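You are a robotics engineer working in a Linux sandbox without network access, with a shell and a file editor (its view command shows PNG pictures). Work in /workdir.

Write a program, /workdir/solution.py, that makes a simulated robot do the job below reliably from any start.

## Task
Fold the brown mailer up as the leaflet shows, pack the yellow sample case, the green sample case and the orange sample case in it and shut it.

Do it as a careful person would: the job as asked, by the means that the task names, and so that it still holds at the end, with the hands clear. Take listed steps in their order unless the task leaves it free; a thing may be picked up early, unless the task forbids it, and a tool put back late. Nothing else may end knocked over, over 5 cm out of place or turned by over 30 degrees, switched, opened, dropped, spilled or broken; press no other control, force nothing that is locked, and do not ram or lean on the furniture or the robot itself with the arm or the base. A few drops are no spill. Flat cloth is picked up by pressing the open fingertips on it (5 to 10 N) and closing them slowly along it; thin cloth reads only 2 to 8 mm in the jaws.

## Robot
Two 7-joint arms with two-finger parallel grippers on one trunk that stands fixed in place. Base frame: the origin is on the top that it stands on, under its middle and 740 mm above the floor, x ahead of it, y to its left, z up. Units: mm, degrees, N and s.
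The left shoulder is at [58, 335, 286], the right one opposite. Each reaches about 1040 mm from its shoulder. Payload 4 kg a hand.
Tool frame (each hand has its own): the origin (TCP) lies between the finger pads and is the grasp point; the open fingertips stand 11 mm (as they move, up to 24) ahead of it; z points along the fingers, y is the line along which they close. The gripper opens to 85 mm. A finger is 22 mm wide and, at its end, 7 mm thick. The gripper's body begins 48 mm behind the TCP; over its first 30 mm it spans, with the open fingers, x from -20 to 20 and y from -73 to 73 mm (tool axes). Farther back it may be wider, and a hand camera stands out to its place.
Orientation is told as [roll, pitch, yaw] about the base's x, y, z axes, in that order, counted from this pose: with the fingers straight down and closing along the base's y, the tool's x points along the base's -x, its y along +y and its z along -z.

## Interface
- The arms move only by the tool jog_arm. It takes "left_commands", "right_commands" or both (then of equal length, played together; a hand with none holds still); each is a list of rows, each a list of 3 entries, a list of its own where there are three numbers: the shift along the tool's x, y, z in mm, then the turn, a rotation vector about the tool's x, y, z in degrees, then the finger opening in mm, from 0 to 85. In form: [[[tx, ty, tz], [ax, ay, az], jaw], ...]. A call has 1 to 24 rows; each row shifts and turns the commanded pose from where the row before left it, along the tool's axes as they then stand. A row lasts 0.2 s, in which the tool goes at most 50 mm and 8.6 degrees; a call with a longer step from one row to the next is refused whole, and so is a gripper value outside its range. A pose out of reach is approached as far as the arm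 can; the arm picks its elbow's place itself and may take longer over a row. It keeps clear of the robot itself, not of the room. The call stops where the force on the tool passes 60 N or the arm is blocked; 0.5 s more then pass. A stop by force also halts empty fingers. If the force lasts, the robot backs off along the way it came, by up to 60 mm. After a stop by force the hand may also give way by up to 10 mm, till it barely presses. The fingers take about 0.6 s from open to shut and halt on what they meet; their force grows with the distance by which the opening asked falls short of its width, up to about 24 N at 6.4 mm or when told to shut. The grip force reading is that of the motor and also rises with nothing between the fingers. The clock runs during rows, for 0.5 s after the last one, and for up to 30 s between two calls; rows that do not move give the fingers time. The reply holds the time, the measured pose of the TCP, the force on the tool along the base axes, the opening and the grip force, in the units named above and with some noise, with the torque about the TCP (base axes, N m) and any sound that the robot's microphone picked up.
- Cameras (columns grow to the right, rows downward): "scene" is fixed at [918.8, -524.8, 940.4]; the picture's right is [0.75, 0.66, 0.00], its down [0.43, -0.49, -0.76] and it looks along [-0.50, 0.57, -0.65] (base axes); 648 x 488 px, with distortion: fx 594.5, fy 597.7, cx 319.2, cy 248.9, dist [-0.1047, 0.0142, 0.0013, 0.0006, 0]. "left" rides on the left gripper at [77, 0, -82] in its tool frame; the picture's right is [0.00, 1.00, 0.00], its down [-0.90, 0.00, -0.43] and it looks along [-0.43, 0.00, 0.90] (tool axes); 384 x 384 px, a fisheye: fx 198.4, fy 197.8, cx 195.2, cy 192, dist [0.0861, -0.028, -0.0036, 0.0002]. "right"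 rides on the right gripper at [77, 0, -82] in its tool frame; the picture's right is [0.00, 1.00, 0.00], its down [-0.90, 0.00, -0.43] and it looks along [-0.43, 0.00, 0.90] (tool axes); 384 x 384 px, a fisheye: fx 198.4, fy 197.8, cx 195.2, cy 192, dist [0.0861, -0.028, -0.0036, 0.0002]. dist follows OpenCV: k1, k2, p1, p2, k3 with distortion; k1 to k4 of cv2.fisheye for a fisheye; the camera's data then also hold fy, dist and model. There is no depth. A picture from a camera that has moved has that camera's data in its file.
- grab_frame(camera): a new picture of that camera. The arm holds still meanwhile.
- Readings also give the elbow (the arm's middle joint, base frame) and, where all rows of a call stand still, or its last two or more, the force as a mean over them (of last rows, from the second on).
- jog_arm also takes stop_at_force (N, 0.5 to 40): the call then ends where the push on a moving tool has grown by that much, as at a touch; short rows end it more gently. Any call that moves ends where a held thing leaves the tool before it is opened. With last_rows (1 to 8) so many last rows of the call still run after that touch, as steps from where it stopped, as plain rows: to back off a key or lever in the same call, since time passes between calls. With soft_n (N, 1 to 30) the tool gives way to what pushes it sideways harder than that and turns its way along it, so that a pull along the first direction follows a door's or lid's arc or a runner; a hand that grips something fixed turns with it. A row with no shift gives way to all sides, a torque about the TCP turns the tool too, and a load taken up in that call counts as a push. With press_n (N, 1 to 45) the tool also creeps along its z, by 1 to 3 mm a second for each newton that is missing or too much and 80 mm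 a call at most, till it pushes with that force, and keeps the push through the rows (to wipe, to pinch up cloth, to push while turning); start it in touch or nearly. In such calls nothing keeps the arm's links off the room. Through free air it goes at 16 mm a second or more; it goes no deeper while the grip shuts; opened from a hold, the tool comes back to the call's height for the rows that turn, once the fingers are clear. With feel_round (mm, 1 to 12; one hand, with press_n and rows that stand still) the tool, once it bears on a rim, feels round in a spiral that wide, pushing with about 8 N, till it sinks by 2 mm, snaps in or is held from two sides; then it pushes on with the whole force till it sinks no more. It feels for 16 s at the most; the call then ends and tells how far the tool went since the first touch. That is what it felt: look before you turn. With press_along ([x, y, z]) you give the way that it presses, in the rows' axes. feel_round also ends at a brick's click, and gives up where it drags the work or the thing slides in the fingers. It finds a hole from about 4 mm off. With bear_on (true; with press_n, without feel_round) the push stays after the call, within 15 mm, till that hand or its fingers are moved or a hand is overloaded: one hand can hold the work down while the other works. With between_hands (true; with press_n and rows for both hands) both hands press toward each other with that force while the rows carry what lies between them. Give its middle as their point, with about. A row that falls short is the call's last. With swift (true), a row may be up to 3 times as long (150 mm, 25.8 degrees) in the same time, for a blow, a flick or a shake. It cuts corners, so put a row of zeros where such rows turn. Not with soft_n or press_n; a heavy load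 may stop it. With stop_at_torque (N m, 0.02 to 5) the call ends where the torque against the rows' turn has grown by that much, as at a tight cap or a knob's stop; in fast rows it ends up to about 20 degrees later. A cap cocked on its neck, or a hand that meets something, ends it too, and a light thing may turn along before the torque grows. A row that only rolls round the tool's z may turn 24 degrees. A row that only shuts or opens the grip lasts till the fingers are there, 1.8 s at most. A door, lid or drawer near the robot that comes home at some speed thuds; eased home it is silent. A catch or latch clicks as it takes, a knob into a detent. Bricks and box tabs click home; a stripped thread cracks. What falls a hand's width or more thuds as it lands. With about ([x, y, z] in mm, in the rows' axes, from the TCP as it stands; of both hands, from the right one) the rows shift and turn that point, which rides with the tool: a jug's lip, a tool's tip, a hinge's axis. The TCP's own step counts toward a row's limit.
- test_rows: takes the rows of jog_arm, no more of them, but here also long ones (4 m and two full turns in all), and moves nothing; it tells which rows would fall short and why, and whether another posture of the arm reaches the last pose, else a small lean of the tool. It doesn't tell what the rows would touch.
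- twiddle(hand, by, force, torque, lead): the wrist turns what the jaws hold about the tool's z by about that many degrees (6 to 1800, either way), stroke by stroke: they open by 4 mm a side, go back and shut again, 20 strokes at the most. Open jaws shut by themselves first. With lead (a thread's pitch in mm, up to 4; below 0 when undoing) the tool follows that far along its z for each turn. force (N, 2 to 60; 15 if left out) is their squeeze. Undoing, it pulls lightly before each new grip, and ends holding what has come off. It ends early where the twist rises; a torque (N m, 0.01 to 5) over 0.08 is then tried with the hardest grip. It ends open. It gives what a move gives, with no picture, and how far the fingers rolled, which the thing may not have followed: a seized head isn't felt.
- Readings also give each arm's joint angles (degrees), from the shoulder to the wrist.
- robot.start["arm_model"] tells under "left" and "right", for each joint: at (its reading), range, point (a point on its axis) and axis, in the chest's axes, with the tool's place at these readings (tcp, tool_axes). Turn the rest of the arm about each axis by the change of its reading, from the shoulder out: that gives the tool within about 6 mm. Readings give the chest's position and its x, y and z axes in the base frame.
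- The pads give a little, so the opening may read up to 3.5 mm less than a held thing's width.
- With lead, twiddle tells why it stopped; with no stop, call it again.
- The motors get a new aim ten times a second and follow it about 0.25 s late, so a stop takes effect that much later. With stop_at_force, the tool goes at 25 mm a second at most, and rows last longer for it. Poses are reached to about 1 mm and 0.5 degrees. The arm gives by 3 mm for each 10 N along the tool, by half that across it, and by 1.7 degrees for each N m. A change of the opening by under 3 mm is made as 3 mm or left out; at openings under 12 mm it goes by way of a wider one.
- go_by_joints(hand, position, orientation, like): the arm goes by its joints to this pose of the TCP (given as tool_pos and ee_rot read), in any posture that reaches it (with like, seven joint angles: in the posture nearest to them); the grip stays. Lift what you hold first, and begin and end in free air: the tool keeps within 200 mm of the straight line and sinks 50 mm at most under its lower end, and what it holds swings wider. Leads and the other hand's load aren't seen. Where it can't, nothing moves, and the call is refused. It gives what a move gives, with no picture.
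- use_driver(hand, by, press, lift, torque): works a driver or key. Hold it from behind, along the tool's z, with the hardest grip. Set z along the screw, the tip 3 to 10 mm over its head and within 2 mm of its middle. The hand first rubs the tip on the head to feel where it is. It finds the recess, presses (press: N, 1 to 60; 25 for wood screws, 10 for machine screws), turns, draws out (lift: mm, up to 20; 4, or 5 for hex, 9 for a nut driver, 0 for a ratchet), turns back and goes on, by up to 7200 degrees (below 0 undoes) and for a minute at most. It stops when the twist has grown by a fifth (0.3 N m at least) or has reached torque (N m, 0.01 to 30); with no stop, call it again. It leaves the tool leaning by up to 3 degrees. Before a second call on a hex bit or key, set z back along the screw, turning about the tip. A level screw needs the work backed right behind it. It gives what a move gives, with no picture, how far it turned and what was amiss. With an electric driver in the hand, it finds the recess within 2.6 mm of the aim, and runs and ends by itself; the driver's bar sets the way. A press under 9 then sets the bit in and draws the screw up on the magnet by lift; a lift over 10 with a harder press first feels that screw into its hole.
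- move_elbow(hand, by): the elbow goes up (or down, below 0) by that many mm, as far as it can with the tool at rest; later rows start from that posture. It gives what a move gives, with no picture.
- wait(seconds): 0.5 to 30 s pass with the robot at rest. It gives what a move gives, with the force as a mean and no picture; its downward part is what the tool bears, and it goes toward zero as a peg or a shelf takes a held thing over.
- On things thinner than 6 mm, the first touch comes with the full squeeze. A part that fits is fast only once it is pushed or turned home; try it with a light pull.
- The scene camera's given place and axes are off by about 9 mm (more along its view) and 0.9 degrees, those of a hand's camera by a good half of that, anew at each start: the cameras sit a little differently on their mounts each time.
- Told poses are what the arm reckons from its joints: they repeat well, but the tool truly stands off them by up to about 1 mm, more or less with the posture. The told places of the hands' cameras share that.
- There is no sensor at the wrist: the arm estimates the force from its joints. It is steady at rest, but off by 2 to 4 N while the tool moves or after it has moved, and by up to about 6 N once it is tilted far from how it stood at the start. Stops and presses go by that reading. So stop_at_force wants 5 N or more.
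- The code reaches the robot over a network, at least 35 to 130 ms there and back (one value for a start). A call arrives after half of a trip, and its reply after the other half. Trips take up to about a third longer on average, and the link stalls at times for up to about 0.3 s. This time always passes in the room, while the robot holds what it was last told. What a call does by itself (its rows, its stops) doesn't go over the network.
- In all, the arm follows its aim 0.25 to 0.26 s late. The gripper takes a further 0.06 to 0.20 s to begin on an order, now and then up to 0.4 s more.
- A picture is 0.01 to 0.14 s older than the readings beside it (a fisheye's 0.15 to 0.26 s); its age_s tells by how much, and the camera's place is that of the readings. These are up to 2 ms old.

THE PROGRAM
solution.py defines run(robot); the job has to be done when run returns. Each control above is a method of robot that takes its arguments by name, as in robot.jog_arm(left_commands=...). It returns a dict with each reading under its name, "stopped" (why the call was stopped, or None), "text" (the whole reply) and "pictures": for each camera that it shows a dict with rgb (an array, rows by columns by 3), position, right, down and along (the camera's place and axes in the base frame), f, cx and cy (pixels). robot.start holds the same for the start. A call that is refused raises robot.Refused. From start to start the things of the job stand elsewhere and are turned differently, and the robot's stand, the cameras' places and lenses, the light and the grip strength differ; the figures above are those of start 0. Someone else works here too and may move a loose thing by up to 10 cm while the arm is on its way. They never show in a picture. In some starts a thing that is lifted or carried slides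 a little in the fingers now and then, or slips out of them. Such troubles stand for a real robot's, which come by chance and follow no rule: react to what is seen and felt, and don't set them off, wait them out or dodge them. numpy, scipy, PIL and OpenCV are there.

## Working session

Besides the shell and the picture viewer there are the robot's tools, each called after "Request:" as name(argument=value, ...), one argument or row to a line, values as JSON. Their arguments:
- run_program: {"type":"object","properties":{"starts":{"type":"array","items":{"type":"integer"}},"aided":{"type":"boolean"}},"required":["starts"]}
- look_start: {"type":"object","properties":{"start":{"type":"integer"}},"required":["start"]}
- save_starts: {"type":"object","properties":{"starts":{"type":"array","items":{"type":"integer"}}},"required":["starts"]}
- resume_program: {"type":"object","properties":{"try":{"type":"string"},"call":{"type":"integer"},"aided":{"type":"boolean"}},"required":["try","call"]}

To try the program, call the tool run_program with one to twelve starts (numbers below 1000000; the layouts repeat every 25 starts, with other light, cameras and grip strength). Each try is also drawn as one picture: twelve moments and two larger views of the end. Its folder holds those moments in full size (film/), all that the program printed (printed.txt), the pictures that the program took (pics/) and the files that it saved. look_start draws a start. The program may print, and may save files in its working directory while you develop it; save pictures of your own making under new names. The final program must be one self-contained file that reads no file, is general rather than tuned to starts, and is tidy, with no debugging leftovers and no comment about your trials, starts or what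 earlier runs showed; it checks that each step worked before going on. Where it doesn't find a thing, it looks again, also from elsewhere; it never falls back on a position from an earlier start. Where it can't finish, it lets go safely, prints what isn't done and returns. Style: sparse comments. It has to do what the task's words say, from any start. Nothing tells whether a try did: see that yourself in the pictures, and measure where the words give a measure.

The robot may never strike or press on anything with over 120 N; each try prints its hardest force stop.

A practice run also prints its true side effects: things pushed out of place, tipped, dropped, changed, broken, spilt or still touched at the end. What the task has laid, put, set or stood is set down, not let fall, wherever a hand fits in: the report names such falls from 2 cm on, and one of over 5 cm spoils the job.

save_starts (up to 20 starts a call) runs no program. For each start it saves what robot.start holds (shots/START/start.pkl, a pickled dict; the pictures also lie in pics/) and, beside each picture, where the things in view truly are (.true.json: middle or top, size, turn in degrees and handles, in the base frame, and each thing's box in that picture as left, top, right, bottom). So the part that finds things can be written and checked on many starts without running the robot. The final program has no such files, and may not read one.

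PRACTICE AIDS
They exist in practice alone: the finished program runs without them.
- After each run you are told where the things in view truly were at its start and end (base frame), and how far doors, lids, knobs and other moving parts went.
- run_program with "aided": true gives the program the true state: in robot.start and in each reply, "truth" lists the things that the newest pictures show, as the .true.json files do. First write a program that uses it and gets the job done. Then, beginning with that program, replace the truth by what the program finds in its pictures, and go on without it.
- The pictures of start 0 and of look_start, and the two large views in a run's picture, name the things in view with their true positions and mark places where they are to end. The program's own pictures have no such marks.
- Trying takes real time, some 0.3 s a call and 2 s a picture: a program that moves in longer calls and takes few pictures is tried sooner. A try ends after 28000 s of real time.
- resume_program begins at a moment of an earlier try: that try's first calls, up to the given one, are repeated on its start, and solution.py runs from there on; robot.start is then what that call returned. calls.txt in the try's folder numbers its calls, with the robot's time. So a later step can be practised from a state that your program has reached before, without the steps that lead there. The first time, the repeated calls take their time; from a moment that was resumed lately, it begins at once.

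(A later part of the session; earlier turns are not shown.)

```bash
cd /workdir; sed -n 420,664p src/4_job.py; cat tools/devhook.py
```

```text
                if all(in_reach(hand, in_base(start, pose)) for hand, pose in poses.items()):
                    break
            arms.move({hand: [raised(pose, 60), raised(pose, 14)] for hand, pose in poses.items()})
            arms.move({hand: [pose] for hand, pose in poses.items()}, step=5, dwell=2)
            arms.frame = end
            arms.move({hand: [pose] for hand, pose in poses.items()}, step=10, dwell=1)
            arms.move({hand: [raised(pose, 25)] for hand, pose in poses.items()})
            self.mailer.frame = start + (end - start) / 1.12
        raise Failed("the blank does not slide to the table's edge")

    def is_off(self, f, r, turn):
        return (np.abs(self.work - self.mailer.frame) > [f, r, turn]).any()

    def loosen_back(self):
        """Swings the floor up about the back crease, which then keeps the lid off the table."""
        arms = self.arms
        if self.is_off(12, 40, 5):
            self.drag_to_edge()
        arms.go(LEFT, at(160, 130, 80))
        self.press(RIGHT, -88, 0, -90, (-15, 0), 0, 8)
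        arms.go(LEFT, at(165, 35, 30, 180, (45, 0), 0), at(150, 35, -28), under_floor(-3))
        arms.go(LEFT, *arc(under_floor, -3, 30), *arc(under_floor, 30, 82), step=15, dwell=20)
        arms.go(LEFT, *arc(under_floor, 82, 30), step=15)
        arms.go(LEFT, at(135), at(z=180, lean=(25, 0)), at(20, 35, 180, lean=(15, 0)))
        arms.go(RIGHT, at(z=30), at(-90, -150, 200, lean=(0, 0)))
        arms.go(LEFT, *arc(lambda a: at(-54 + 150 * cosd(a), 35, 8 + 150 * sind(a)), 62, 0), step=10)
        arms.go(LEFT, at(z=60))
        return self.inspect({"back": 38}, {"back": (22, 55)})

    def fold_front(self):
        arms = self.arms
        if self.is_off(15, 40, 6):
            self.drag_to_edge()
        arms.move({LEFT: [at(160, 130, 60)], RIGHT: [at(-20, -30, 160, -90, (0, 0))]})
        self.press(RIGHT, -12, 0, -90, (-20, 0), 0, 8)
        arms.go(LEFT, at(165, 35, 30, 180, (45, 0), 0), at(150, 35, -28), under_front(-6))
        arms.go(LEFT, *arc(under_front, -6, 60), *arc(under_front, 60, 148), step=10, dwell=22)
        arms.go(LEFT, *arc(under_front, 148, 70), at(130, 35, 70), step=10)
        arms.move({LEFT: [at(z=120)], RIGHT: [at(z=160)]})
        return self.inspect({"front": 85}, {"front": (65, 110)})

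    def fold_back(self):
        arms, start = self.arms, self.mailer.angles["back"] - 5
        arms.go(RIGHT, at(80, -180, 120, -270, (0, -28), 70))
        self.press(RIGHT, 0, -180, -270, (0, -28), 70, 5)
        first = behind_wing(start)
        arms.go(LEFT, at(60, 0, 200, 90, (0, 0)), at(-150, -112, 200), at(first[0] - 8, -112, 170, lean=(-10, 0)),
                at(z=first[2]))
        arms.go(LEFT, *arc(behind_wing, start, 110, 5), *arc(behind_wing, 110, 140, 5), step=15)
        arms.go(LEFT, behind_back(138, 110), behind_back(138, 75), behind_back(140, 50), step=10)
        arms.go(LEFT, *arc(behind_back, 140, 167, 4), dwell=22)
        arms.go(LEFT, *arc(behind_back, 167, 135, 5), behind_back(130, 120), step=10)
        arms.go(LEFT, *arc(behind_wing, 125, 75, 5), step=15)
        arms.go(LEFT, at(z=270), at(20, 150, 270, 180, (0, 0)))
        arms.go(RIGHT, at(z=100))
        return self.inspect({"back": 92, "front": 66, **pair("back ear", -33)}, {"back": (72, 110), "front": (50, 110)})

    def hold(self, hand):
        """Pinches the front wall, which squares the mailer to the hand, and slides it back to its place."""
        arms = self.arms
        if self.holder == hand:
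            return
        if self.holder:
            self.let_go()
        for _ in range(3):
            pose = on_front(hand, 76, 44)
            arms.go(hand, at(60, hand * 150, 170), pose + [17, 0, 70, 0, 0, 0, 0], pose)
            arms.go(hand, at(jaw=0), dwell=3)
            arms.go(hand, on_front(hand, 90, 0), turn=4, dwell=1)
            self.holder = hand
            if 1.5 < arms.gap(hand) < 7:
                break
            self.let_go()
        else:
            raise Failed("the front wall could not be held")
        self.mailer.angles["front"] = 90
        if self.is_off(10, 10, 3):
            arms.frame = self.mailer.frame = self.work
            arms.go(hand, on_front(hand, 90, 0), step=10, turn=2, dwell=1)
            self.inspect()

    def let_go(self, expected=None, limits=None):
        hand, self.holder = self.holder, None
        self.arms.go(hand, on_front(hand, 84, 0), at(jaw=36), dwell=2)
        self.arms.go(hand, at(75, z=130))
        return self.inspect(expected, limits)

    def fold_ears(self, s):
        arms = self.arms
        self.hold(-s)
        pose = on_back_ear(s, 0) - [32, 0, 0, 0, 0, 0, 0]
        arms.go(s, at(-20, s * 190, 130, pose[3], (20, s * 30), 0), at(pose[0], s * 190, 110),
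                at(r=s * 140, z=70, lean=pose[4:6]), pose)
        for ear, start in ((on_back_ear, 0), (on_front_ear, -20)):
            path = partial(ear, s)
            if start:
                arms.go(s, raised(path(start), 50), path(start))
            arms.go(s, *arc(path, start, 60), *arc(path, 60, 165), step=10, dwell=22)
            arms.go(s, *arc(path, 165, 70), at(25 if start else -25, s * 135, 45), at(z=90), step=15)
        return self.inspect({("back ear", s): 92, ("front ear", s): 92, "back": 78},
                            {("back ear", s): (50, 140), ("front ear", s): (50, 140)})

    def square_back(self, s):
        """The inner wall only passes the back wall while that stands upright."""
        def push(a):
            f, z = under(54, 159, a, 10, 28, 7)
            return at(-f, s * 110, z, s * 270, (-10, 0), 0)

        arms, pose = self.arms, push(55)
        arms.go(s, at(-20, s * 220, 170, s * 270, (0, 0), 0), at(pose[0], s * 200, 170, lean=(-10, 0)), at(z=pose[2]), pose)
        arms.go(s, *arc(push, 55, 92, 5), step=15, dwell=10)
        arms.go(s, *arc(push, 92, 65, 5), at(r=s * 220), step=15)
        return self.inspect({"back": 88}, {"back": (80, 98)})

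    def fold_side(self, s):
        arms = self.arms
        self.hold(-s)
        pose = under_side(s, 25)
        arms.move({s: [at(0, s * 265, 110, s * 180, (10, s * 45), 0)], -s: [tilting(s, 12)]}, turn=4)
        arms.go(s, pose + [0, s * 35, -4, 0, 0, 0, 0], pose, step=20)
        arms.go(-s, tilting(s, 0), turn=3)
        arms.go(s, *arc(partial(under_side, s), 25, 85), step=15)
        arms.heard = ""
        arms.go(s, *arc(partial(over_side, s), 5, 90), *arc(partial(over_side, s), 90, 160), step=10)
        for _ in range(3):
            arms.go(s, at(0, s * 89, 9, jaw=20), at(0, s * 94.5, 9, jaw=0), step=3, dwell=5)
            arms.go(s, at(jaw=26), at(z=85))
            arms.go(s, at(0, s * 94, 76, lean=(10, 0), jaw=0), dwell=2)
            arms.go(s, at(z=61), step=3, dwell=2)
            arms.go(s, at(z=110))
            if "click" in arms.heard:
                return self.inspect({**side_angles(s), "back": 89}, {("outer", s): (75, 105)})
            arms.go(s, at(0, s * 85, 90, jaw=50), at(z=30))
        arms.go(s, at(z=110))
        return self.inspect(side_angles(s), {name: (75, 105) for name in side_angles(s)})

    def fold_wing(self, s):
        arms, path = self.arms, partial(on_wing, s)
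        self.hold(-s)
        pose = path(0) - [16, 0, 0, 0, 0, 0, 0]
        arms.go(s, at(0, s * 190, 150, s * 270, (16, s * 35), 0), at(pose[0], s * 175, 120, lean=pose[4:6]), pose)
        arms.go(s, *arc(path, 0, 60), *arc(path, 60, 165), step=10, dwell=22)
        arms.go(s, *arc(path, 165, 75), at(0, s * 150, 115), step=15)
        return self.inspect({("wing", s): 91}, {("wing", s): (75, 115)})

    def fold_flap(self):
        self.hold(RIGHT)
        arms, start = self.arms, self.mailer.angles.get("flap", 0)
        pose = on_flap(start, 44)
        arms.go(LEFT, at(-10, 190, 200, 180, (0, 30)), pose + [0, 70, 19, 0, 0, 0, 0], pose)
        arms.go(LEFT, at(jaw=0), dwell=3)
        arms.go(LEFT, *arc(on_flap, start, 96), dwell=3)
        arms.go(LEFT, *arc(on_flap, 96, 58), at(jaw=26), dwell=2)
        pose = on_flap(58, 26)
        arms.go(LEFT, at(*(pose[:3] - 70 * axes(pose)[:, 2])), at(0, 200, 220, 180, (0, 30)))
        return self.let_go({"flap": 50}, {"flap": (35, 90)})

    def tuck(self):
        """The right hand backs the mailer while the left leads the flap in."""
        arms, pose = self.arms, on_lid(-2)
        arms.go(RIGHT, at(20, -200, 240, lean=(0, 0), jaw=0))
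        arms.swing(RIGHT, at(-110, -130, 200, 0, (-10, 0), 0))
        arms.go(RIGHT, at(-100, 0, 130, 0, (-30, 0), 60), at(-90, z=52))
        arms.go(RIGHT, at(-65), step=5)
        arms.go(LEFT, at(20, 150, 250, 270, (0, 10), pose[6]), raised(pose, 40))
        arms.go(LEFT, *arc(on_lid, -2, 64, 3), step=8, turn=4)
        arms.go(LEFT, *arc(on_lid, 64, 90, 3), step=8, turn=4, touch=12, dwell=3)
        arms.go(LEFT, at(z=130), at(30, 150, 170))
        arms.go(RIGHT, at(-100), at(z=130), at(-110, -130, 200, lean=(-10, 0)))
        self.straighten(RIGHT)
        return self.inspect({"lid": 80, "flap": 98}, {"lid": (66, 96)})

    def press_shut(self):
        arms = self.arms
        arms.go(LEFT, at(32, 0, 150, 180, (5, 0), 0), at(z=100))
        arms.go(LEFT, at(z=62), step=4, touch=12, dwell=8)
        down = arms.measured(LEFT)[2] < 69
        arms.go(LEFT, at(z=150))
        return self.inspect({"lid": 80}, {"lid": (84, 96)}) and down

    # ------------------------------------------------------------ all of it

    def withdraw(self):
        """Sets down what a hand holds, opens it and draws it back."""
        arms, self.holder = self.arms, None
        arms.frame = BASE
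        for hand in HANDS:
            with suppress(Failed, self.robot.Refused):
                if arms.gap(hand) > 40 and arms.gap(hand) > arms.aim[hand][6] + 6:
                    arms.go(hand, at(z=6), step=5, touch=8)
                arms.go(hand, at(jaw=min(85, arms.gap(hand) + 14)), dwell=2)
                pose = arms.now(hand)
                if pose[2] < 260:
                    back = pose[:3] - 40 * axes(pose)[:, 2]
                    arms.go(hand, at(*back), at(z=max(back[2], 150), lean=pose[4:6] * 0.7), at(z=280, lean=(0, 0)))

    def attempt(self, step):
        """Gives None once the step has worked, else what went wrong last."""
        trouble = None
        for _ in range(3):
            try:
                if trouble and self.work is not None:
                    for hand in HANDS:
                        self.straighten(hand)
                    if self.mailer.angles or not self.is_off(12, 40, 5):
                        self.inspect()
                if step():
                    return None
                trouble = "it did not come out right"
            except (Failed, self.robot.Refused) as error:
                trouble = str(error)
            self.withdraw()
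        return trouble

    def steps(self):
        yield "look the table over", self.survey
        yield "move cases out of the way", self.clear_table
        yield "slide the blank to the table's edge", self.drag_to_edge
        yield "loosen the back crease", self.loosen_back
        yield "fold the front wall", self.fold_front
        yield "fold the back wall", self.fold_back
        for s in (LEFT, RIGHT):
            yield f"fold the {HANDS[s]} ears", partial(self.fold_ears, s)
        yield "square the back wall", partial(self.square_back, RIGHT)
        for s in (RIGHT, LEFT):
            yield f"lock the {HANDS[s]} side wall", partial(self.fold_side, s)
        for colour in CASES:
            yield f"pack the {colour} case", partial(self.pack, colour)
        yield "close the cases up", self.close_up
        for s in (RIGHT, LEFT):
            yield f"fold the {HANDS[s]} wing", partial(self.fold_wing, s)
        yield "bend the flap", self.fold_flap
        yield "tuck the flap in", self.tuck
        yield "press the lid shut", self.press_shut


def run(robot):
    job = Job(robot)
    steps = list(job.steps())
    for index, (name, step) in enumerate(steps):
        trouble = job.attempt(step)
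        if trouble:
            print(f"Could not {name}: {trouble}. Not done:", "; ".join(name for name, _ in steps[index:]))
            return
    print("The mailer is folded, packed and shut.")


# ================= development hooks
import pickle, base64, time as _time, traceback
SHORT={'front wall':'front','back wall':'back','lid':'lid','tuck flap':'flap'}
for s_,c_ in ((-1,'left'),(1,'right')):
    for n_,k_ in (('front ear','front ear'),('back ear','back ear'),('outer wall','outer'),('wall top','top'),('inner wall','inner'),('lid wing','wing')): SHORT[c_+' '+n_]=(k_,s_)
def sn(k): return k[0].upper() if k in('front','back','lid') else 'T' if k=='flap' else ''.join(w[0] for w in k[0].split())+'+-'[k[1]<0]
def fm(v,n=1): return ' '.join(f'{x:.{n}f}' for x in v)
class Dev:
    calls=0; box=None; ang={}; fresh={}; cases={}; views=[]; log=[]; t=0; tilt=0
class Spy:
    def __init__(s,r): s.r=r; s.start=r.start; s.Refused=r.Refused; s.note(r.start)
    def note(s,r):
        Dev.t=r.get('time',Dev.t); fresh={}
        for t in r.get('truth',[]):
            if t['name']=='brown mailer': Dev.box=np.array([*t['centre'][:2],wrap(t['yaw']-90)]); Dev.tilt=t['tilt']
            if t['name'].startswith('brown mailer ') and 'now' in t: fresh[SHORT[t['name'][13:]]]=t['now']
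            if t['name'].endswith('sample case') and 'centre' in t and not t['name'].startswith('goal'): Dev.cases[t['name'].split()[0]]=np.array([*t['centre'][:2],t['yaw'],t['centre'][2],t['tilt']])
        Dev.ang.update(fresh); Dev.fresh=fresh or Dev.fresh
    def __getattr__(s,n):
        def f(**k):
            r=getattr(s.r,n)(**k); Dev.calls+=1; s.note(r)
            extra=[l for l in r['text'].split('\n') if l and not l.startswith(('time','left_','right_','chest','left joints','right joints','stopped','heard'))]
            if n=='test_rows': note(f'test {r["text"][:300]!r}')
            elif r.get('stopped') or (extra and n=='jog_arm'): say(f'  call {Dev.calls} {str(r.get("stopped"))[:110]} {" / ".join(extra)[:160]}')
            if n in('jog_arm','go_by_joints'):
                note(f'{Dev.calls} {Dev.t:.0f}s '+' '.join(f"{h[0]}({fm(r[h+'_tool_pos'],0)}) F({fm(r[h+'_contact_force'],0)}) g{r[h+'_finger_gap']:.0f}" for h in HANDS.values() if h+'_commands' in k or k.get('hand')==h)+f" {r.get('heard') or ''} | "+state())
            return r
        return f
def state(): return '' if Dev.box is None else f'{fm(Dev.box,0)} t{Dev.tilt} '+' '.join(f'{sn(k)}={v:.0f}' for k,v in sorted(Dev.fresh.items(),key=lambda p:sn(p[0])) if abs(v)>1.4)
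def note(t): Dev.log.append(t)
def say(t): note(t); (print if LOUD else len)(t)
_view,_fit,_loc,_pick=Job.view,fit,find_case,Job.pick
def view(s,h):
    v=_view(s,h); v.n=len(Dev.views)
    Dev.views.append(dict(picture=v.picture,hand=h,own=s.arms.aim[h],other=s.arms.aim[-h],box=Dev.box,ang=dict(Dev.ang),cases=dict(Dev.cases),step=Dev.step,call=Dev.calls,guess=(s.mailer.frame.copy(),dict(s.mailer.angles)),mount=s.mounts[h].copy())); return v
Job.view=view
def fit(body,views,hinges=(),mounts=(),**k):
    q=_fit(body,views,hinges,mounts,**k)
    if 'lid' in body.panels:
        e=f'err {fm(wrap(body.frame-Dev.box))} t{Dev.tilt}' if Dev.box is not None else fm(body.frame)
        say(f'  fit v{views[0].n} q={q:.2f} {e} '+' '.join(f'{sn(k)}={body.angles[k]:.0f}/{Dev.ang.get(k,0):.0f}' for k in hinges)+''.join(' m('+fm(m)+')' for m in mounts))
        if TRUE_FRAME and Dev.box is not None and not mounts:
            body.frame=Dev.box.copy(); body.angles.update({k:Dev.ang.get(k,0) for k in hinges}); return 1
    return q
def find_case(c,views,grid):
    r=_loc(c,views,grid); t=Dev.cases.get(c)
    say(f'  {c} v{views[0].n} '+('None' if r is None else fm(r) if t is None else f'err {fm(r[:2]-t[:2])} {wrap(2*(r[2]-t[2]))/2:.1f}')+('' if t is None else f' true {fm(t,0)}'))
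    return r
_band=find_band
def find_band(c,view,frame,z):
    r=_band(c,view,frame,z); t=Dev.cases.get(c)
    if r is not None: say(f'  band {c} v{view.n} {fm(r)}'+('' if t is None else f' true {fm(place(inverse(frame),t[:2]))} {wrap(2*(t[2]-frame[2]))/2:.0f} z{t[3]:.0f} t{t[4]:.0f}'))
    return r
def pick(s,c):
    r=_pick(s,c); say(f'  picked {c} {r} gap {r and s.arms.gap(r[0])}'); return r
Job.pick=pick
KEEP=('mounts','cases','holder','work','bare','clutter')
def run(robot):
    job=Job(Spy(robot)); states={}; on=STATE is None; last=None
    if STATE:
        import zlib; st=pickle.loads(zlib.decompress(base64.b64decode(STATE))); Dev.calls=st['calls']; Dev.ang={**st['ang'],**Dev.ang}
        for k in KEEP: setattr(job,k,st[k])
        job.arms.aim,job.arms.frame,job.mailer.frame,job.mailer.angles=st['rest']
    try:
        for i,(name,step) in enumerate(job.steps()):
            if not on and i<st['index']: continue
            if i>UNTIL: break
            Dev.step=last=name; t0=_time.process_time()
            states[i]=pickle.dumps(dict({k:getattr(job,k) for k in KEEP},index=i,calls=Dev.calls,ang=Dev.ang,rest=(job.arms.aim,job.arms.frame,job.mailer.frame,job.mailer.angles)))
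            note(f'== {i} {name} from call {Dev.calls}')
            r=DO(job,name,step); say(f'{i} {name}: {r} {Dev.t:.0f}s cpu {_time.process_time()-t0:.0f} | {state()}')
            if r: print('GAVE UP',i,name,r); break
        else: print('DONE')
    except Exception as e:
        print('END in',last,repr(e)[:300]); note(traceback.format_exc())
        try: robot.grab_frame(camera='scene')
        except Exception: pass
    open('log.txt','w').write('\n'.join(Dev.log)+'\n'); pickle.dump(dict(states=states,views=Dev.views),open('dev.pkl','wb'))
def DO(job,name,step):
    def f():
        try: r=step()
        except Exception as e: print(f'  ! {name} call {Dev.calls}: {e!r}'[:200]); note(traceback.format_exc()); raise
        if not r: print(f'  ! {name} call {Dev.calls} False',{sn(k):round(v) for k,v in job.mailer.angles.items()},state())
        return r
    return job.attempt(f)
```

```bash
cd /workdir; cat src/2_vision.py; cat tools/build.py tools/dry.py tools/off.py
```

```text
# ---------------------------------------------------------------- vision

def rectangle(f0, f1, r0, r1):
    return [(f0, r0), (f1, r0), (f1, r1), (f0, r1)]


def mirrored(half):
    return half + [(f, -r) for f, r in half[::-1]]


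def mailer_panels():
    """name: (parent, a point of the crease, the direction away from it, outline when flat)"""
    ear = [(115, 95), (114, 119), (109, 132), (98, 145), (56, 145), (56, 95)]
    panels = {
        "floor": (None, None, None, rectangle(-54, 54, -98, 98)),
        "front": ("floor", (54, 0), (1, 0), mirrored([(54, 95), (117, 95), (117, 11), (109, 7)])),
        "back": ("floor", (-54, 0), (-1, 0), rectangle(-117, -54, -95, 95)),
        "lid": ("back", (-117, 0), (-1, 0), rectangle(-222, -117, -87, 87)),
        "flap": ("lid", (-222, 0), (-1, 0), mirrored([(-222, 82), (-262, 82), (-273, 77), (-278, 66)])),
    }
    for name, parent, crease, outline in (
            ("front ear", "front", 95, ear),
            ("back ear", "back", 95, [(-f, r) for f, r in ear]),
            ("wing", "lid", 87, [(-121, 87), (-132, 109), (-147, 128), (-163, 142), (-199, 142), (-217, 87)]),
            ("outer", "floor", 98, rectangle(-54, 54, 98, 161.5)),
            ("top", "outer", 161.5, rectangle(-54, 54, 161.5, 168)),
            ("inner", "top", 168, rectangle(-50, 50, 168, 229))):
        for s in HANDS:
            panels[name, s] = (parent if parent in panels else (parent, s), (0, s * crease), (0, s),
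                               [(f, s * r) for f, r in outline])
    return panels


class Body:
    """Hinged panels of one thickness. The first of its channels outshines the second more than on the table."""

    def __init__(self, panels, thickness, channels):
        self.panels, self.half, self.channels = panels, thickness / 2, channels
        self.frame, self.angles, self.rims = np.zeros(3), {}, {}
        for name, (*_, outline) in panels.items():
            corners = np.array(outline, float)
            self.rims[name] = np.vstack([np.linspace(a, b, 1 + int(np.linalg.norm(b - a) / 6), endpoint=False)
                                         for a, b in zip(corners, np.roll(corners, -1, 0))])
        self.ends = np.cumsum([len(rim) for rim in self.rims.values()])
        self.after = np.concatenate([np.roll(part, -1) for part in np.split(np.arange(self.ends[-1]), self.ends[:-1])])

    def points(self, face=0):
        """The panels' rims in the base frame, on the lower face (-1), the upper (1) or midway."""
        moves, out = {}, []
        for name, (parent, crease, away, _) in self.panels.items():
            turn, shift = moves.get(parent, (np.eye(3), np.array([0, 0, self.half])))
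            if self.angles.get(name):
                fold = rot3(np.array([away[1], -away[0], 0]) * self.angles[name])
                turn, shift = turn @ fold, shift + turn @ (np.eye(3) - fold)[:, :2] @ crease
            moves[name] = turn, shift
            out.append(self.rims[name] @ turn[:, :2].T + turn[:, 2] * face * self.half + shift)
        return place(self.frame, np.vstack(out))

    def cover(self, project, shape, zoom=1):
        mask = np.zeros((shape[0] * zoom, shape[1] * zoom), np.uint8)
        for face in (-1, 0, 1):
            pixels = np.round(((project(self.points(face)) + 0.5) * zoom - 0.5) * 16).astype(np.int32)
            for rim in np.split(pixels, self.ends[:-1]):
                cv2.fillPoly(mask, [rim], 1, shift=4)
        return mask


def sample(image, pixels, blend=cv2.INTER_LINEAR):
    return cv2.remap(image, pixels.astype(np.float32), None, blend)


class View:
    """A picture of a hand's camera. The mount is that camera's error: three turns, three shifts."""

    def __init__(self, picture, mount, own, other):
        self.picture, self.mount = picture, mount
        self.axes = np.array([picture[k] for k in ("right", "down", "along")])
        self.rgb = cv2.GaussianBlur(picture["rgb"].astype(np.float32), (0, 0), 0.7)
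        self.clear = np.zeros(self.rgb.shape[:2], np.uint8)
        cv2.circle(self.clear, (int(picture["cx"]), int(picture["cy"])), int(picture["f"] * 1.06), 1, -1)
        for part in gripper_parts(own)[:5] + gripper_parts(other):
            part = part[(part - picture["position"]) @ self.axes[2] > 15]
            if len(part):
                hull = cv2.convexHull(self.project(part).astype(np.int32))
                cv2.fillPoly(self.clear, [hull], 0)
        self.clear = cv2.erode(self.clear, np.ones((9, 9), np.uint8), borderValue=0)
        log = np.log(self.rgb + 4)
        tint = np.dstack([log[..., 0] - log[..., 1], log[..., 1] - log[..., 2], log[..., 1]])
        seen = tint[(self.clear > 0) & (self.rgb.min(2) > 45) & (self.rgb.max(2) < 250)]
        grey = seen[seen[:, 1] < np.percentile(seen[:, 1], 12) + 0.1]
        grey = grey[grey[:, 0] < np.percentile(grey[:, 0], 20) + 0.08]
        self.tint = tint - np.median(grey, 0)

    def project(self, points):
        p = self.picture
        q = (points - p["position"]) @ (rot3(self.mount[:3]) @ self.axes).T + self.mount[3:]
        out = np.hypot(q[..., 0], q[..., 1]) + 1e-9
        angle = np.arctan2(out, q[..., 2])
        scale = angle * np.polyval([*p["dist"][::-1], 1], np.minimum(angle, 1.15) ** 2) / out
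        return q[..., :2] * scale[..., None] * [p["f"], p["fy"]] + [p["cx"], p["cy"]] - 0.5


class Grid:
    """Cells on the table; rows run along y and columns along x."""

    def __init__(self, x0, x1, y0, y1, cell):
        self.corner, self.cell = np.array([x0, y0], float), cell
        self.xy = np.stack(np.meshgrid(np.arange(x0, x1, cell), np.arange(y0, y1, cell)), -1).astype(float)
        self.shape = self.xy.shape[:2]

    def project(self, points):
        return (points[..., :2] - self.corner) / self.cell

    def read(self, image, points):
        col, row = np.round(self.project(points)).astype(int).T
        return image[row.clip(0, self.shape[0] - 1), col.clip(0, self.shape[1] - 1)]

    def lay(self, view, image, z):
        """The image as if all that it shows lay at height z, and where the view is clear."""
        pixels = view.project(np.dstack([self.xy, np.full(self.shape, z)]))
        return sample(image, pixels), sample(view.clear, pixels, cv2.INTER_NEAREST) > 0

    def mosaic(self, views, feature, z):
        total, weight = 0, 1e-9
        for view in views:
            image, clear = self.lay(view, feature(view.tint).astype(np.float32), z)
            near = clear / (np.sum((self.xy - view.picture["position"][:2]) ** 2, -1) / 9e4 + 1) ** 2
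            total, weight = total + image * near, weight + near
        return (total / weight).astype(np.float32)

    def search(self, images, pattern, radius, turns):
        """The frame in which pattern(f, r), one weight for each image, scores best."""
        n = int(radius / self.cell)
        offsets = np.stack(np.meshgrid(*[np.arange(-n, n + 1) * self.cell] * 2), -1)
        best = -np.inf, None
        for turn in turns:
            weights = pattern(*np.moveaxis(offsets @ rot2(turn), -1, 0))
            score = sum(cv2.filter2D(image, -1, w.astype(np.float32), borderType=cv2.BORDER_CONSTANT)
                        for image, w in zip(images, weights))
            if score.max() > best[0]:
                best = score.max(), np.array([*self.xy.reshape(-1, 2)[score.argmax()], turn])
        return best


TABLE = Grid(-200, 600, -600, 700, 5)


def is_card(tint):
    return (tint[..., 1] > 0.13) & (tint[..., 0] > -0.05) & (tint[..., 2] > -2.2)


def find_edges(body, view, span):
    """Rim segments on the body's outline, their normals, and how far along these the picture has them."""
    pixels = view.project(body.points())
    middle, along = (pixels + pixels[body.after]) / 2, pixels[body.after] - pixels
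    length = np.linalg.norm(along, axis=1)
    normal = along[:, ::-1] * [1, -1] / (length[:, None] + 1e-9)
    thick = np.abs(np.sum((view.project(body.points(1)) - pixels) * normal, 1))
    cover = body.cover(view.project, view.clear.shape, 2)

    def covered(distances):
        probes = middle[:, None] + normal[:, None] * distances[..., None]
        return sample(cover, probes * 2 + 0.5, cv2.INTER_NEAREST).any(1)

    beyond = thick[:, None] + [1.2, 2.5, 4]
    normal[covered(beyond)] *= -1
    keep = ~covered(beyond) & covered(-beyond[:, 1:2]) & (length > 0.8)
    steps = np.arange(-span - 3, span + 3.1, 0.5)
    probes = middle[:, None] + normal[:, None] * (thick[:, None] + steps)[..., None]
    keep &= sample(view.clear, probes, cv2.INTER_NEAREST).all(1)
    high, low = np.moveaxis(sample(view.rgb, probes)[..., body.channels] + 4, -1, 0)
    fall = cv2.filter2D(np.log(high / low), -1, np.array([[1.0] * 5 + [0] * 3 + [-1.0] * 5]) / 5)[:, 6:-6]
    best = np.argmax(np.minimum(fall, 0.2) + fall / 20 - np.abs(steps[6:-6]) * 0.04 / span, 1)
    rows = np.arange(len(best))[:, None]
    window = best[:, None] + np.arange(13)
    high, low = high[rows, window], low[rows, window]
    # This mix of the two channels is zero on the background, however bright that is.
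    share = high - low * (high[:, -2:].sum(1) / low[:, -2:].sum(1))[:, None]
    share = np.maximum.accumulate(share[:, ::-1], 1)
    inside = np.clip(share / np.maximum(share[:, -1:], 1e-3) * 2 - 0.5, 0, 1).sum(1)
    found = keep & (fall[rows[:, 0], best] > 0.09)
    offset = steps[best] + (inside - 0.5) * 0.5
    return np.flatnonzero(found), normal[found], (np.sum(middle * normal, 1) + offset)[found], keep.sum()


def fit(body, views, hinges=(), mounts=(), spans=(10, 5, 3, 2)):
    """Fits the body's frame, these hinges and these cameras' mounts; gives the share of the outline that fits."""
    def assign(x):
        body.frame = x[:3].copy()
        body.angles.update(zip(hinges, x[3:]))
        for mount, values in zip(mounts, x[3 + len(hinges):].reshape(-1, 6)):
            mount[:] = values

    def misses():
        points, out = body.points(), []
        for view, (index, normal, target, _) in zip(views, edges):
            middle = (view.project(points[index]) + view.project(points[body.after[index]])) / 2
            out.append(np.sum(middle * normal, 1) - target)
        return np.concatenate(out)

    def cost(x, soft):
        assign(x)
        miss = misses()
        return np.r_[np.sign(miss) * soft * np.sqrt(np.log1p((miss / soft) ** 2)), (x - prior) / spread]

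    x = np.r_[body.frame, [body.angles.get(name, 0) for name in hinges], np.ravel(mounts)]
    prior = np.r_[x[:3 + len(hinges)], np.zeros(6 * len(mounts))]
    spread = np.r_[20, 20, 8, [12] * len(hinges), [0.35, 0.35, 0.35, 3, 3, 6] * len(mounts)]
    for span in spans:
        edges = [find_edges(body, view, span) for view in views]
        x = least_squares(cost, x, x_scale=spread, args=(span / 3,), max_nfev=8).x
        assign(x)
    return np.sum(np.abs(misses()) < 1.5) / max(sum(edge[3] for edge in edges), 20)


def overlay(mailer, views, hinges):
    """Shifts the mailer and swings these hinges till it covers the most card and the least else."""
    cards = [(is_card(view.tint) * 2 - 1) * view.clear for view in views]

    def score(x):
        mailer.frame = x[:3]
        mailer.angles.update(zip(hinges, x[3:]))
        gain = sum(card[mailer.cover(view.project, card.shape) > 0].sum() for view, card in zip(views, cards))
        return gain - np.abs(x - start).sum() * 4

    x = start = np.r_[mailer.frame, [mailer.angles.get(name, 0) for name in hinges]]
    best = score(x)
    for size in (24, 12, 6):
        steps = np.diag(np.r_[size, size, size / 3, [size] * len(hinges)])
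        for _ in range(8):
            gain, better = max(((score(y), y) for y in np.vstack([x + steps, x - steps])), key=lambda p: p[0])
            if gain <= best:
                break
            best, x = gain, better
    score(x)


def find_blank(mailer, views):
    mailer.frame, mailer.angles = BASE, {}
    local = Grid(-320, 321, -320, 321, 5)
    inside = mailer.cover(local.project, local.shape)
    weights = (2.0 * inside - cv2.dilate(inside, np.ones((11, 11), np.uint8))) / inside.sum()
    card = TABLE.mosaic(views, lambda tint: is_card(tint) * 2 - 1, 3)
    score, mailer.frame = TABLE.search([card], lambda f, r: [local.read(weights, np.dstack([f, r])).T],
                                       320, range(-180, 180, 4))
    return score > 0.6


def find_table_edge(views, blank):
    """A frame on the table's edge in front of the blank; its f points out over the edge."""
    images = []
    for view in views:
        free = view.clear * (1 - cv2.dilate(is_card(view.tint).astype(np.uint8), np.ones((5, 5), np.uint8)))
        images.append(np.dstack([view.tint * [1, 0, 0.3], free]).astype(np.float32))

    def best(turns, distances):
        found = []
        lines = np.stack(np.meshgrid(distances, np.arange(-400, 400, 8), [0]), -1)[:, :, 0]
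        kernel = np.zeros((1, 1 + 2 * int(9 / (distances[1] - distances[0]))))
        kernel[0] = np.sign(np.arange(kernel.size) - kernel.size // 2) * 2 / kernel.size
        for turn in turns:
            total, count = 0, 40
            for view, image in zip(views, images):
                strip = sample(image, view.project(place([*blank[:2], turn], lines)))
                free = cv2.erode(strip[..., 3], np.ones(kernel.shape, np.uint8)) > 0.99
                step = cv2.filter2D(strip[..., :3], -1, kernel)
                total, count = total + np.sum(np.tanh(np.linalg.norm(step, axis=2) / 0.15) * free, 0), count + free.sum(0)
            score = total / count
            found.append((score.max(), turn, distances[score.argmax()]))
        return max(found)

    _, turn, distance = best(blank[2] + np.arange(-45, 45, 1.0), np.arange(40, 330, 3.0))
    score, turn, distance = best(turn + np.arange(-1.2, 1.3, 0.15), distance + np.arange(-24, 24, 1.0))
    return np.array([*place([*blank[:2], turn], [distance, 0]), wrap(turn)]) if score > 0.2 else None


CASES = {
    "yellow": ([1, 2], lambda red, yellow, light: (yellow > 0.55) & (red < 0.33 * yellow) & (red > -0.2)),
    "green": ([1, 0], lambda red, yellow, light: (red < -0.2) & (yellow > 0.1)),
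    "orange": ([0, 2], lambda red, yellow, light: (red > 0.4) & (red > 0.4 * yellow) & (yellow > 0.45 * red)
               & (light > -1.6)),
}


def is_coloured(colour, tint):
    return CASES[colour][1](*np.moveaxis(tint, -1, 0))


def find_case(colour, views, grid):
    """A case shows a coloured band between two dark windows."""
    def pattern(f, r):
        band, whole = (abs(f) < 11) & (abs(r) < 21), (abs(f) < 38) & (abs(r) < 23)
        ends, around = whole & (abs(f) > 15), (abs(f) < 62) & (abs(r) < 47) & ((abs(f) > 46) | (abs(r) > 31))
        return band / band.sum() - around / around.sum(), ends / ends.sum() - around / around.sum()

    def filled(tint):
        return np.maximum(is_coloured(colour, tint) * 0.7, np.clip(-tint[..., 2] / 0.6, 0, 1))

    band = grid.mosaic(views, partial(is_coloured, colour), 17)
    near = cv2.dilate(band, np.ones((int(70 / grid.cell),) * 2, np.uint8))
    score, frame = grid.search([band, grid.mosaic(views, filled, 17) * near], pattern, 80, range(0, 180, 6))
    if score < 0.8:
        return None
    case = Body({"case": (None, None, None, rectangle(-38, 38, -23, 23))}, 17, CASES[colour][0])
    case.frame = frame
    return case.frame if fit(case, views, spans=(5, 3)) > 0.5 else frame


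def find_band(colour, view, frame, z):
    """The middle of a case's band at height z, as f and r in this frame."""
    cells = np.stack(np.meshgrid(np.arange(-54, 55), np.arange(-95, 96), [z]), -1)[:, :, 0]
    band = is_coloured(colour, sample(view.tint, view.project(place(frame, cells))))
    band = cv2.morphologyEx(band.astype(np.uint8), cv2.MORPH_OPEN, np.ones((13, 13), np.uint8))
    labels = cv2.connectedComponents(band)[1]
    areas = np.bincount(labels[band > 0], minlength=1)
    return cells[labels == areas.argmax()].mean(0)[:2] if areas.max() > 400 else None
# build.py final | build.py [truth] [quiet] [until=N] [from=RUN:STEP]
import sys,glob,pickle,base64,zlib
src=''.join(open(f).read() for f in sorted(glob.glob('/workdir/src/[0-9]_*.py')))
A=sys.argv[1:]; o=dict(a.split('=') for a in A if '=' in a)
if 'final' not in A:
    st=None
    if 'from' in o:
        r,i=o['from'].split(':'); r,_,n=r.partition('/'); d=glob.glob(f'/workdir/runs/{int(r):03d}_start{n or "*"}')[0]; b=pickle.load(open(d+'/dev.pkl','rb'))['states'][int(i)]
        st=base64.b64encode(zlib.compress(b)).decode(); print('resume',d.split('/')[-1],'call',pickle.loads(b)['calls'])
    src+=open('/workdir/tools/devhook.py').read()+f"TRUE_FRAME={'truth' in A}; LOUD={'quiet' not in A}; UNTIL={o.get('until',99)}; STATE={st!r}\n"
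    if 'extra' in o: src+=open(o['extra']).read()
compile(src,'solution.py','exec'); open('/workdir/solution.py','w').write(src)
# dry run of the fold paths: joint 4/6 margins
exec(open('/workdir/tools/off.py').read())
st=pickle.load(open('/workdir/shots/7/start.pkl','rb'))
def j6(hand,pose,sw):
    w=wrist(hand,pose); d=np.linalg.norm(w); u=w/d
    a=(421**2-314.4**2+d*d)/(2*d); h=math.sqrt(max(421**2-a*a,0))
    up=np.array([0,0,1.])-u*u[2]; up/=np.linalg.norm(up); side=np.cross(u,up)
    e=u*a+h*(up*cosd(sw)+side*sind(sw)); fore=(w-e)/np.linalg.norm(w-e)
    return math.degrees(math.acos(np.clip(fore@axes(pose)[:,2],-1,1)))
LOG=[]
class A(Arms):
    def move(s,ways,step=40,turn=8,dwell=0,touch=None):
        import traceback; ln=[f.lineno for f in traceback.extract_stack() if '4_job' in f.filename][-1]
        for p in s.path(ways,step,turn):
            p={h:in_base(s.frame,q) for h,q in p.items()}
            for h,q in p.items(): LOG.append((STEP,ln,h,in_base(inverse(s.frame),q),np.linalg.norm(wrist(h,q)),j6(h,q,0),min(j6(h,q,w) for w in range(-90,91,10))))
            s.aim.update(p)
        s.heard='click'; return True
    def swing(s,h,p): s.aim[h]=in_base(s.frame,p)
    def gap(s,h): return 3
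    def measured(s,h): return s.aim[h] if hasattr(s,'ok') else Arms.measured(s,h)
if __name__=='__main__':
    job=Job(Fake(st)); job.arms=A(Fake(st)); job.arms.ok=1; job.work=np.array([328.,90,0]); job.mailer.frame=job.work+[float(sys.argv[1]) if len(sys.argv)>1 else 0,0,0]
    job.view=lambda h:None; overlay=lambda *a:0; fit=lambda *a,**k:1
    job.arms.frame=job.mailer.frame
    for h in HANDS: job.arms.swing(h,at(-30,h*120,150,h*180,(10,0),0))
    for STEP,f in list(job.steps())[3:]:
        if STEP.startswith(('pack','close')):
            if job.holder: job.let_go()
            for h in HANDS: job.straighten(h)
            job.inspect(); continue
        f()
    import itertools
    for k,g in itertools.groupby(sorted(LOG,key=lambda l:(l[1],l[2])),key=lambda l:(l[1],l[2])):
        g=list(g); w=max(g,key=lambda l:l[5]); d=[l[4] for l in g]
        if w[5]>108 or min(d)<265 or max(d)>700: print(k,w[0][:20],fm(w[3],0),f'd {min(d):.0f}-{max(d):.0f} j6 up {w[5]:.0f} best {max(l[6] for l in g):.0f}')
import sys,glob,json,time,pickle,numpy as np,cv2
from PIL import Image
for f in sorted(glob.glob('/workdir/src/[0-9]_*.py')): exec(compile(open(f).read(),f,'exec'))
sys.path.insert(0,'/workdir/tools')
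from layouts import things
class Fake:
    def __init__(s,st): s.start=st
def start_views(n):
    st=pickle.load(open(f'/workdir/shots/{n}/start.pkl','rb')); a=Arms(Fake(st))
    return [View(st['pictures'][HANDS[h]],np.zeros(6),a.aim[h],a.aim[-h]) for h in HANDS]
def draw(view,body=None,span=2,z=2):
    im=view.picture['rgb'].copy(); im[view.clear==0]=im[view.clear==0]//2+np.array([0,0,50],np.uint8)
    im=cv2.resize(im,None,fx=z,fy=z,interpolation=cv2.INTER_CUBIC)
    if body is not None:
        c=body.cover(view.project,view.clear.shape,z); cs,_=cv2.findContours(c,cv2.RETR_LIST,cv2.CHAIN_APPROX_NONE); cv2.drawContours(im,cs,-1,(0,255,255),1)
        i,n,t,k=find_edges(body,view,span); p=view.project(body.points()); m=((p+p[body.after])/2)[i]; e=t-np.sum(m*n,1)
        for q,d in zip(m+n*e[:,None],e): cv2.circle(im,tuple(np.round((q+.5)*z-.5).astype(int).tolist()),1,(0,200,0) if abs(d)<1.5 else (255,0,0),-1)
    return im
def show(ims,cols=2,name='a'):
    ims=list(ims); ims+=[np.zeros_like(ims[0])]*(-len(ims)%cols)
    Image.fromarray(np.vstack([np.hstack(ims[i:i+cols]) for i in range(0,len(ims),cols)])).save(f'/workdir/view/{name}.png')
def fm(v,n=1): return ' '.join(f'{x:.{n}f}' for x in v)
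```

```bash
cd /workdir; for s in 26 40; do echo "=== $s"; grep -v -E "^[0-9]+ [0-9]+s " runs/048_start$s/log.txt | cut -c1-220 | head -70; done
```

```text
=== 26
== 0 look the table over from call 0
  fit v0 q=0.95 err 0.9 -0.2 -0.3 t0  m(-0.0 0.1 0.6 4.9 6.4 2.3) m(-0.5 -0.1 -0.2 -5.1 1.6 -2.5)
  yellow v0 err -0.0 -1.2 0.1 true 228 -212 -42 9 0
  green v0 err -0.2 -1.4 -0.2 true 39 -207 -167 9 0
  orange v0 err 1.8 -0.3 -0.4 true 286 411 166 9 0
0 look the table over: None 32s cpu 9 | 213 90 33 t0 
== 1 move cases out of the way from call 12
1 move cases out of the way: None 32s cpu 0 | 213 90 33 t0 
== 2 slide the blank to the table's edge from call 12
  fit v6 q=0.93 err 1.2 -0.1 -0.4 t0 
  call 18 stopped in row 13 (left hand): the held thing left the tool; the commanded pose is now the measured one 
  call 20 stopped in row 1 (left hand): the held thing left the tool; the commanded pose is now the measured one 
  fit v8 q=0.92 err 0.9 0.1 0.4 t0 
  call 27 stopped in row 4 (left hand): the force on the tool passed its limit at 60 N (the readings are from after the  stops so far: 1, the hardest at 60 N
Traceback (most recent call last):
  File "solution.py", line 1396, in f
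    try: r=step()
           ~~~~^^
  File "solution.py", line 1074, in drag_to_edge
    arms.move({hand: [pose] for hand, pose in poses.items()}, step=10, dwell=1)
    ~~~~~~~~~^^^^^^^^^^^^^^^^^^^^^^^^^^^^^^^^^^^^^^^^^^^^^^^^^^^^^^^^^^^^^^^^^^
  File "solution.py", line 186, in move
    raise Failed(stopped)
<run_path>.Failed: stopped in row 4 (left hand): the force on the tool passed its limit at 60 N (the readings are from after the stop); the commanded pose is now the measured one

  call 28 None stops so far: 1, the hardest at 60 N
  call 29 None stops so far: 1, the hardest at 60 N
  call 30 None stops so far: 1, the hardest at 60 N
  call 31 None stops so far: 1, the hardest at 60 N
  call 32 None stops so far: 1, the hardest at 60 N
  call 34 None stops so far: 1, the hardest at 60 N
  call 36 None stops so far: 1, the hardest at 60 N
  fit v10 q=0.92 err 1.2 0.2 -0.1 t0 
  call 39 None stops so far: 1, the hardest at 60 N
  call 40 None stops so far: 1, the hardest at 60 N
  call 41 stopped in row 7 (left hand): the force on the tool passed its limit at 60 N (the readings are from after the  stops so far: 2, the hardest at 60 N
Traceback (most recent call last):
  File "solution.py", line 1396, in f
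    try: r=step()
           ~~~~^^
  File "solution.py", line 1074, in drag_to_edge
    arms.move({hand: [pose] for hand, pose in poses.items()}, step=10, dwell=1)
    ~~~~~~~~~^^^^^^^^^^^^^^^^^^^^^^^^^^^^^^^^^^^^^^^^^^^^^^^^^^^^^^^^^^^^^^^^^^
  File "solution.py", line 186, in move
    raise Failed(stopped)
<run_path>.Failed: stopped in row 7 (left hand): the force on the tool passed its limit at 60 N (the readings are from after the stop); the commanded pose is now the measured one

  call 42 None stops so far: 2, the hardest at 60 N
  call 43 None stops so far: 2, the hardest at 60 N
  call 44 None stops so far: 2, the hardest at 60 N
  call 45 None stops so far: 2, the hardest at 60 N
  call 46 None stops so far: 2, the hardest at 60 N
  call 48 None stops so far: 2, the hardest at 60 N
  call 50 None stops so far: 2, the hardest at 60 N
  fit v12 q=0.91 err 1.4 0.3 0.2 t0 
  call 53 None stops so far: 2, the hardest at 60 N
  call 54 None stops so far: 2, the hardest at 60 N
  call 55 None stops so far: 2, the hardest at 60 N
  call 56 stopped in row 1 (left hand): the held thing left the tool; the commanded pose is now the measured one stops so far: 2, the hardest at 60 N
  call 57 None stops so far: 2, the hardest at 60 N
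  call 58 None stops so far: 2, the hardest at 60 N
  fit v14 q=0.92 err 0.6 -0.9 -0.2 t0 
  call 61 None stops so far: 2, the hardest at 60 N
  call 62 None stops so far: 2, the hardest at 60 N
  call 63 None stops so far: 2, the hardest at 60 N
  call 64 stopped in row 1 (left hand): the held thing left the tool; the commanded pose is now the measured one stops so far: 2, the hardest at 60 N
  call 65 None stops so far: 2, the hardest at 60 N
  call 66 None stops so far: 2, the hardest at 60 N
  fit v16 q=0.91 err 0.8 -0.9 -0.2 t0 
2 slide the blank to the table's edge: None 116s cpu 4 | 326 94 1 t0 
=== 40
== 0 look the table over from call 0
  fit v0 q=0.91 err -0.6 0.7 -0.2 t0  m(-0.3 0.4 0.1 -5.2 1.7 1.1) m(-0.0 0.1 -0.2 0.1 1.4 1.9)
  yellow v0 err -0.3 -0.6 0.3 true 282 -252 -178 9 0
  green v0 err -1.0 0.8 -0.9 true 17 -118 -20 9 0
  orange v0 err 0.3 1.4 0.9 true 240 292 -107 9 0
0 look the table over: None 33s cpu 9 | 222 9 -26 t0 
== 1 move cases out of the way from call 12
test 'every row is in reach'
  orange v6 err 1.0 -0.6 0.2 true 240 292 -107 9 0
  picked orange (1, (270, 15, 180)) gap 75.9
test 'left hand would fall short: row 1 (row 1: joint 4 at its end (1 is at the shoulder); short by 298.0 mm and 45.0 degrees; another posture of the arm reaches the last pose)'
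test 'left hand would fall short: row 1 (row 1: joint 4 at its end (1 is at the shoulder); short by 290.0 mm and 65.0 degrees; another posture of the arm reaches the last pose)'
test 'left hand would fall short: row 1 (row 1: joint 4 at its end (1 is at the shoulder); short by 308.0 mm and 45.0 degrees; another posture of the arm reaches the last pose)'
test 'left hand would fall short: row 1 (row 1: joint 4 at its end (1 is at the shoulder); short by 328.0 mm and 72.0 degrees; another posture of the arm reaches the last pose)'
test 'left hand would fall short: row 1 (row 1: joint 4 at its end (1 is at the shoulder); short by 337.0 mm and 76.0 degrees; another posture of the arm reaches the last pose)'
test 'left hand would fall short: row 1, 2 (row 1: joint 4 at its end (1 is at the shoulder); short by 346.0 mm and 0.0 degrees; another posture of the arm reaches the last pose)'
test 'left hand would fall short: row 1 (row 1: joint 4 at its end (1 is at the shoulder); short by 335.0 mm and 24.0 degrees; another posture of the arm reaches the last pose)'
test 'left hand would fall short: row 1 (row 1: joint 4 at its end (1 is at the shoulder); short by 317.0 mm and 45.0 degrees; another posture of the arm reaches the last pose)'
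test 'left hand would fall short: row 1, 2 (row 1: joint 4 at its end (1 is at the shoulder); short by 343.0 mm and 0.0 degrees; another posture of the arm reaches the last pose)'
test 'left hand would fall short: row 1 (row 1: joint 4 at its end (1 is at the shoulder); short by 325.0 mm and 47.0 degrees; another posture of the arm reaches the last pose)'
test 'left hand would fall short: row 1 (row 1: joint 4 at its end (1 is at the shoulder); short by 324.0 mm and 69.0 degrees; another posture of the arm reaches the last pose)'
test 'left hand would fall short: row 1, 2 (row 1: joint 4 at its end (1 is at the shoulder); short by 349.0 mm and 0.0 degrees; another posture of the arm reaches the last pose)'
test 'left hand would fall short: row 1, 2 (row 1: joint 4 at its end (1 is at the shoulder); short by 341.0 mm and 50.0 degrees; another posture of the arm reaches the last pose)'
test 'left hand would fall short: row 1 (row 1: joint 4 at its end (1 is at the shoulder); short by 330.0 mm and 71.0 degrees; another posture of the arm reaches the last pose)'
test 'left hand would fall short: row 1, 2 (row 1: joint 4 at its end (1 is at the shoulder); short by 357.0 mm and 0.0 degrees; another posture of the arm reaches the last pose)'
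test 'left hand would fall short: row 1 (row 1: joint 4 at its end (1 is at the shoulder); short by 346.0 mm and 24.0 degrees; another posture of the arm reaches the last pose)'
test 'every row is in reach'
  call 40 None left hand out of reach, approached as far as the arm can: row 4 (row 4: joint 4 at its end (1 is at the shoulder); short by 20.0 mm and 3.0 degrees)
  call 41 None left hand out of reach, approached as far as the arm can: row 1 (row 1: joint 4 at its end (1 is at the shoulder); short by 8.0 mm and 1.0 degrees)
  call 42 None left hand out of reach, approached as far as the arm can: row 1 (row 1: joint 4 at its end (1 is at the shoulder); short by 9.0 mm and 1.0 degrees)
  call 43 None left hand out of reach, approached as far as the arm can: row 1 (row 1: joint 4 at its end (1 is at the shoulder); short by 20.0 mm and 3.0 degrees)
  call 44 None left hand out of reach, approached as far as the arm can: row 1 (row 1: joint 4 at its end (1 is at the shoulder); short by 12.0 mm and 2.0 degrees)
  call 45 None left hand out of reach, approached as far as the arm can: row 1 (row 1: joint 4 at its end (1 is at the shoulder); short by 9.0 mm and 1.0 degrees)
  call 46 None left hand out of reach, approached as far as the arm can: row 1 (row 1: joint 4 at its end (1 is at the shoulder); short by 7.0 mm and 1.0 degrees)
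  call 47 None left hand out of reach, approached as far as the arm can: row 1 (row 1: joint 4 at its end (1 is at the shoulder); short by 17.0 mm and 2.0 degrees)
  call 48 None left hand out of reach, approached as far as the arm can: row 1 (row 1: joint 4 at its end (1 is at the shoulder); short by 11.0 mm and 1.0 degrees)
Traceback (most recent call last):
  File "solution.py", line 1396, in f
    try: r=step()
           ~~~~^^
  File "solution.py", line 963, in clear_table
    self.set_aside(colour, hand, grasp, zone, False)
    ~~~~~~~~~~~~~~^^^^^^^^^^^^^^^^^^^^^^^^^^^^^^^^^^
  File "solution.py", line 936, in set_aside
    if self.carry(hand, grasp, over) and self.set_down(hand, frame, grasp):
       ~~~~~~~~~~^^^^^^^^^^^^^^^^^^^
  File "solution.py", line 909, in carry
    self.arms.go(hand, *way, step=25, turn=6)
    ~~~~~~~~~~~~^^^^^^^^^^^^^^^^^^^^^^^^^^^^^
  File "solution.py", line 195, in go
    return self.move({hand: way}, **options)
           ~~~~~~~~~^^^^^^^^^^^^^^^^^^^^^^^^
  File "solution.py", line 189, in move
    raise Failed("an arm fell short of its aim")
<run_path>.Failed: an arm fell short of its aim

  call 49 None left hand out of reach, approached as far as the arm can: row 4 (row 4: joint 4 at its end (1 is at the shoulder); short by 6.0 mm and 0.0 degrees)
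  call 50 None left hand out of reach, approached as far as the arm can: row 2 (row 2: joint 4 at its end (1 is at the shoulder); short by 4.0 mm and 1.0 degrees)
  call 51 None left hand out of reach, approached as far as the arm can: row 1 (row 1: joint 4 at its end (1 is at the shoulder); short by 4.0 mm and 1.0 degrees)
  call 52 None left hand out of reach, approached as far as the arm can: row 2 (row 2: joint 4 at its end (1 is at the shoulder); short by 5.0 mm and 1.0 degrees)
  call 53 None left hand out of reach, approached as far as the arm can: row 2 (row 2: joint 4 at its end (1 is at the shoulder); short by 4.0 mm and 1.0 degrees)
  call 54 None left hand out of reach, approached as far as the arm can: row 1 (row 1: joint 4 at its end (1 is at the shoulder); short by 4.0 mm and 1.0 degrees)
  call 55 None left hand out of reach, approached as far as the arm can: row 2 (row 2: joint 4 at its end (1 is at the shoulder); short by 6.0 mm and 1.0 degrees)
  call 56 None left hand out of reach, approached as far as the arm can: row 1 (row 1: joint 4 at its end (1 is at the shoulder); short by 4.0 mm and 1.0 degrees)
  call 57 None left hand out of reach, approached as far as the arm can: row 2 (row 2: joint 4 at its end (1 is at the shoulder); short by 6.0 mm and 1.0 degrees)
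  call 63 None left hand out of reach, approached as far as the arm can: row 1 (row 1: joint 4 at its end (1 is at the shoulder); short by 7.0 mm and 0.0 degrees)
test 'every row is in reach'
  orange v7 err 20.0 -7.6 -26.0 true 187 417 -88 9 0
test 'every row is in reach'
  orange v8 err 1.3 -1.0 0.1 true 187 417 -88 9 0
```

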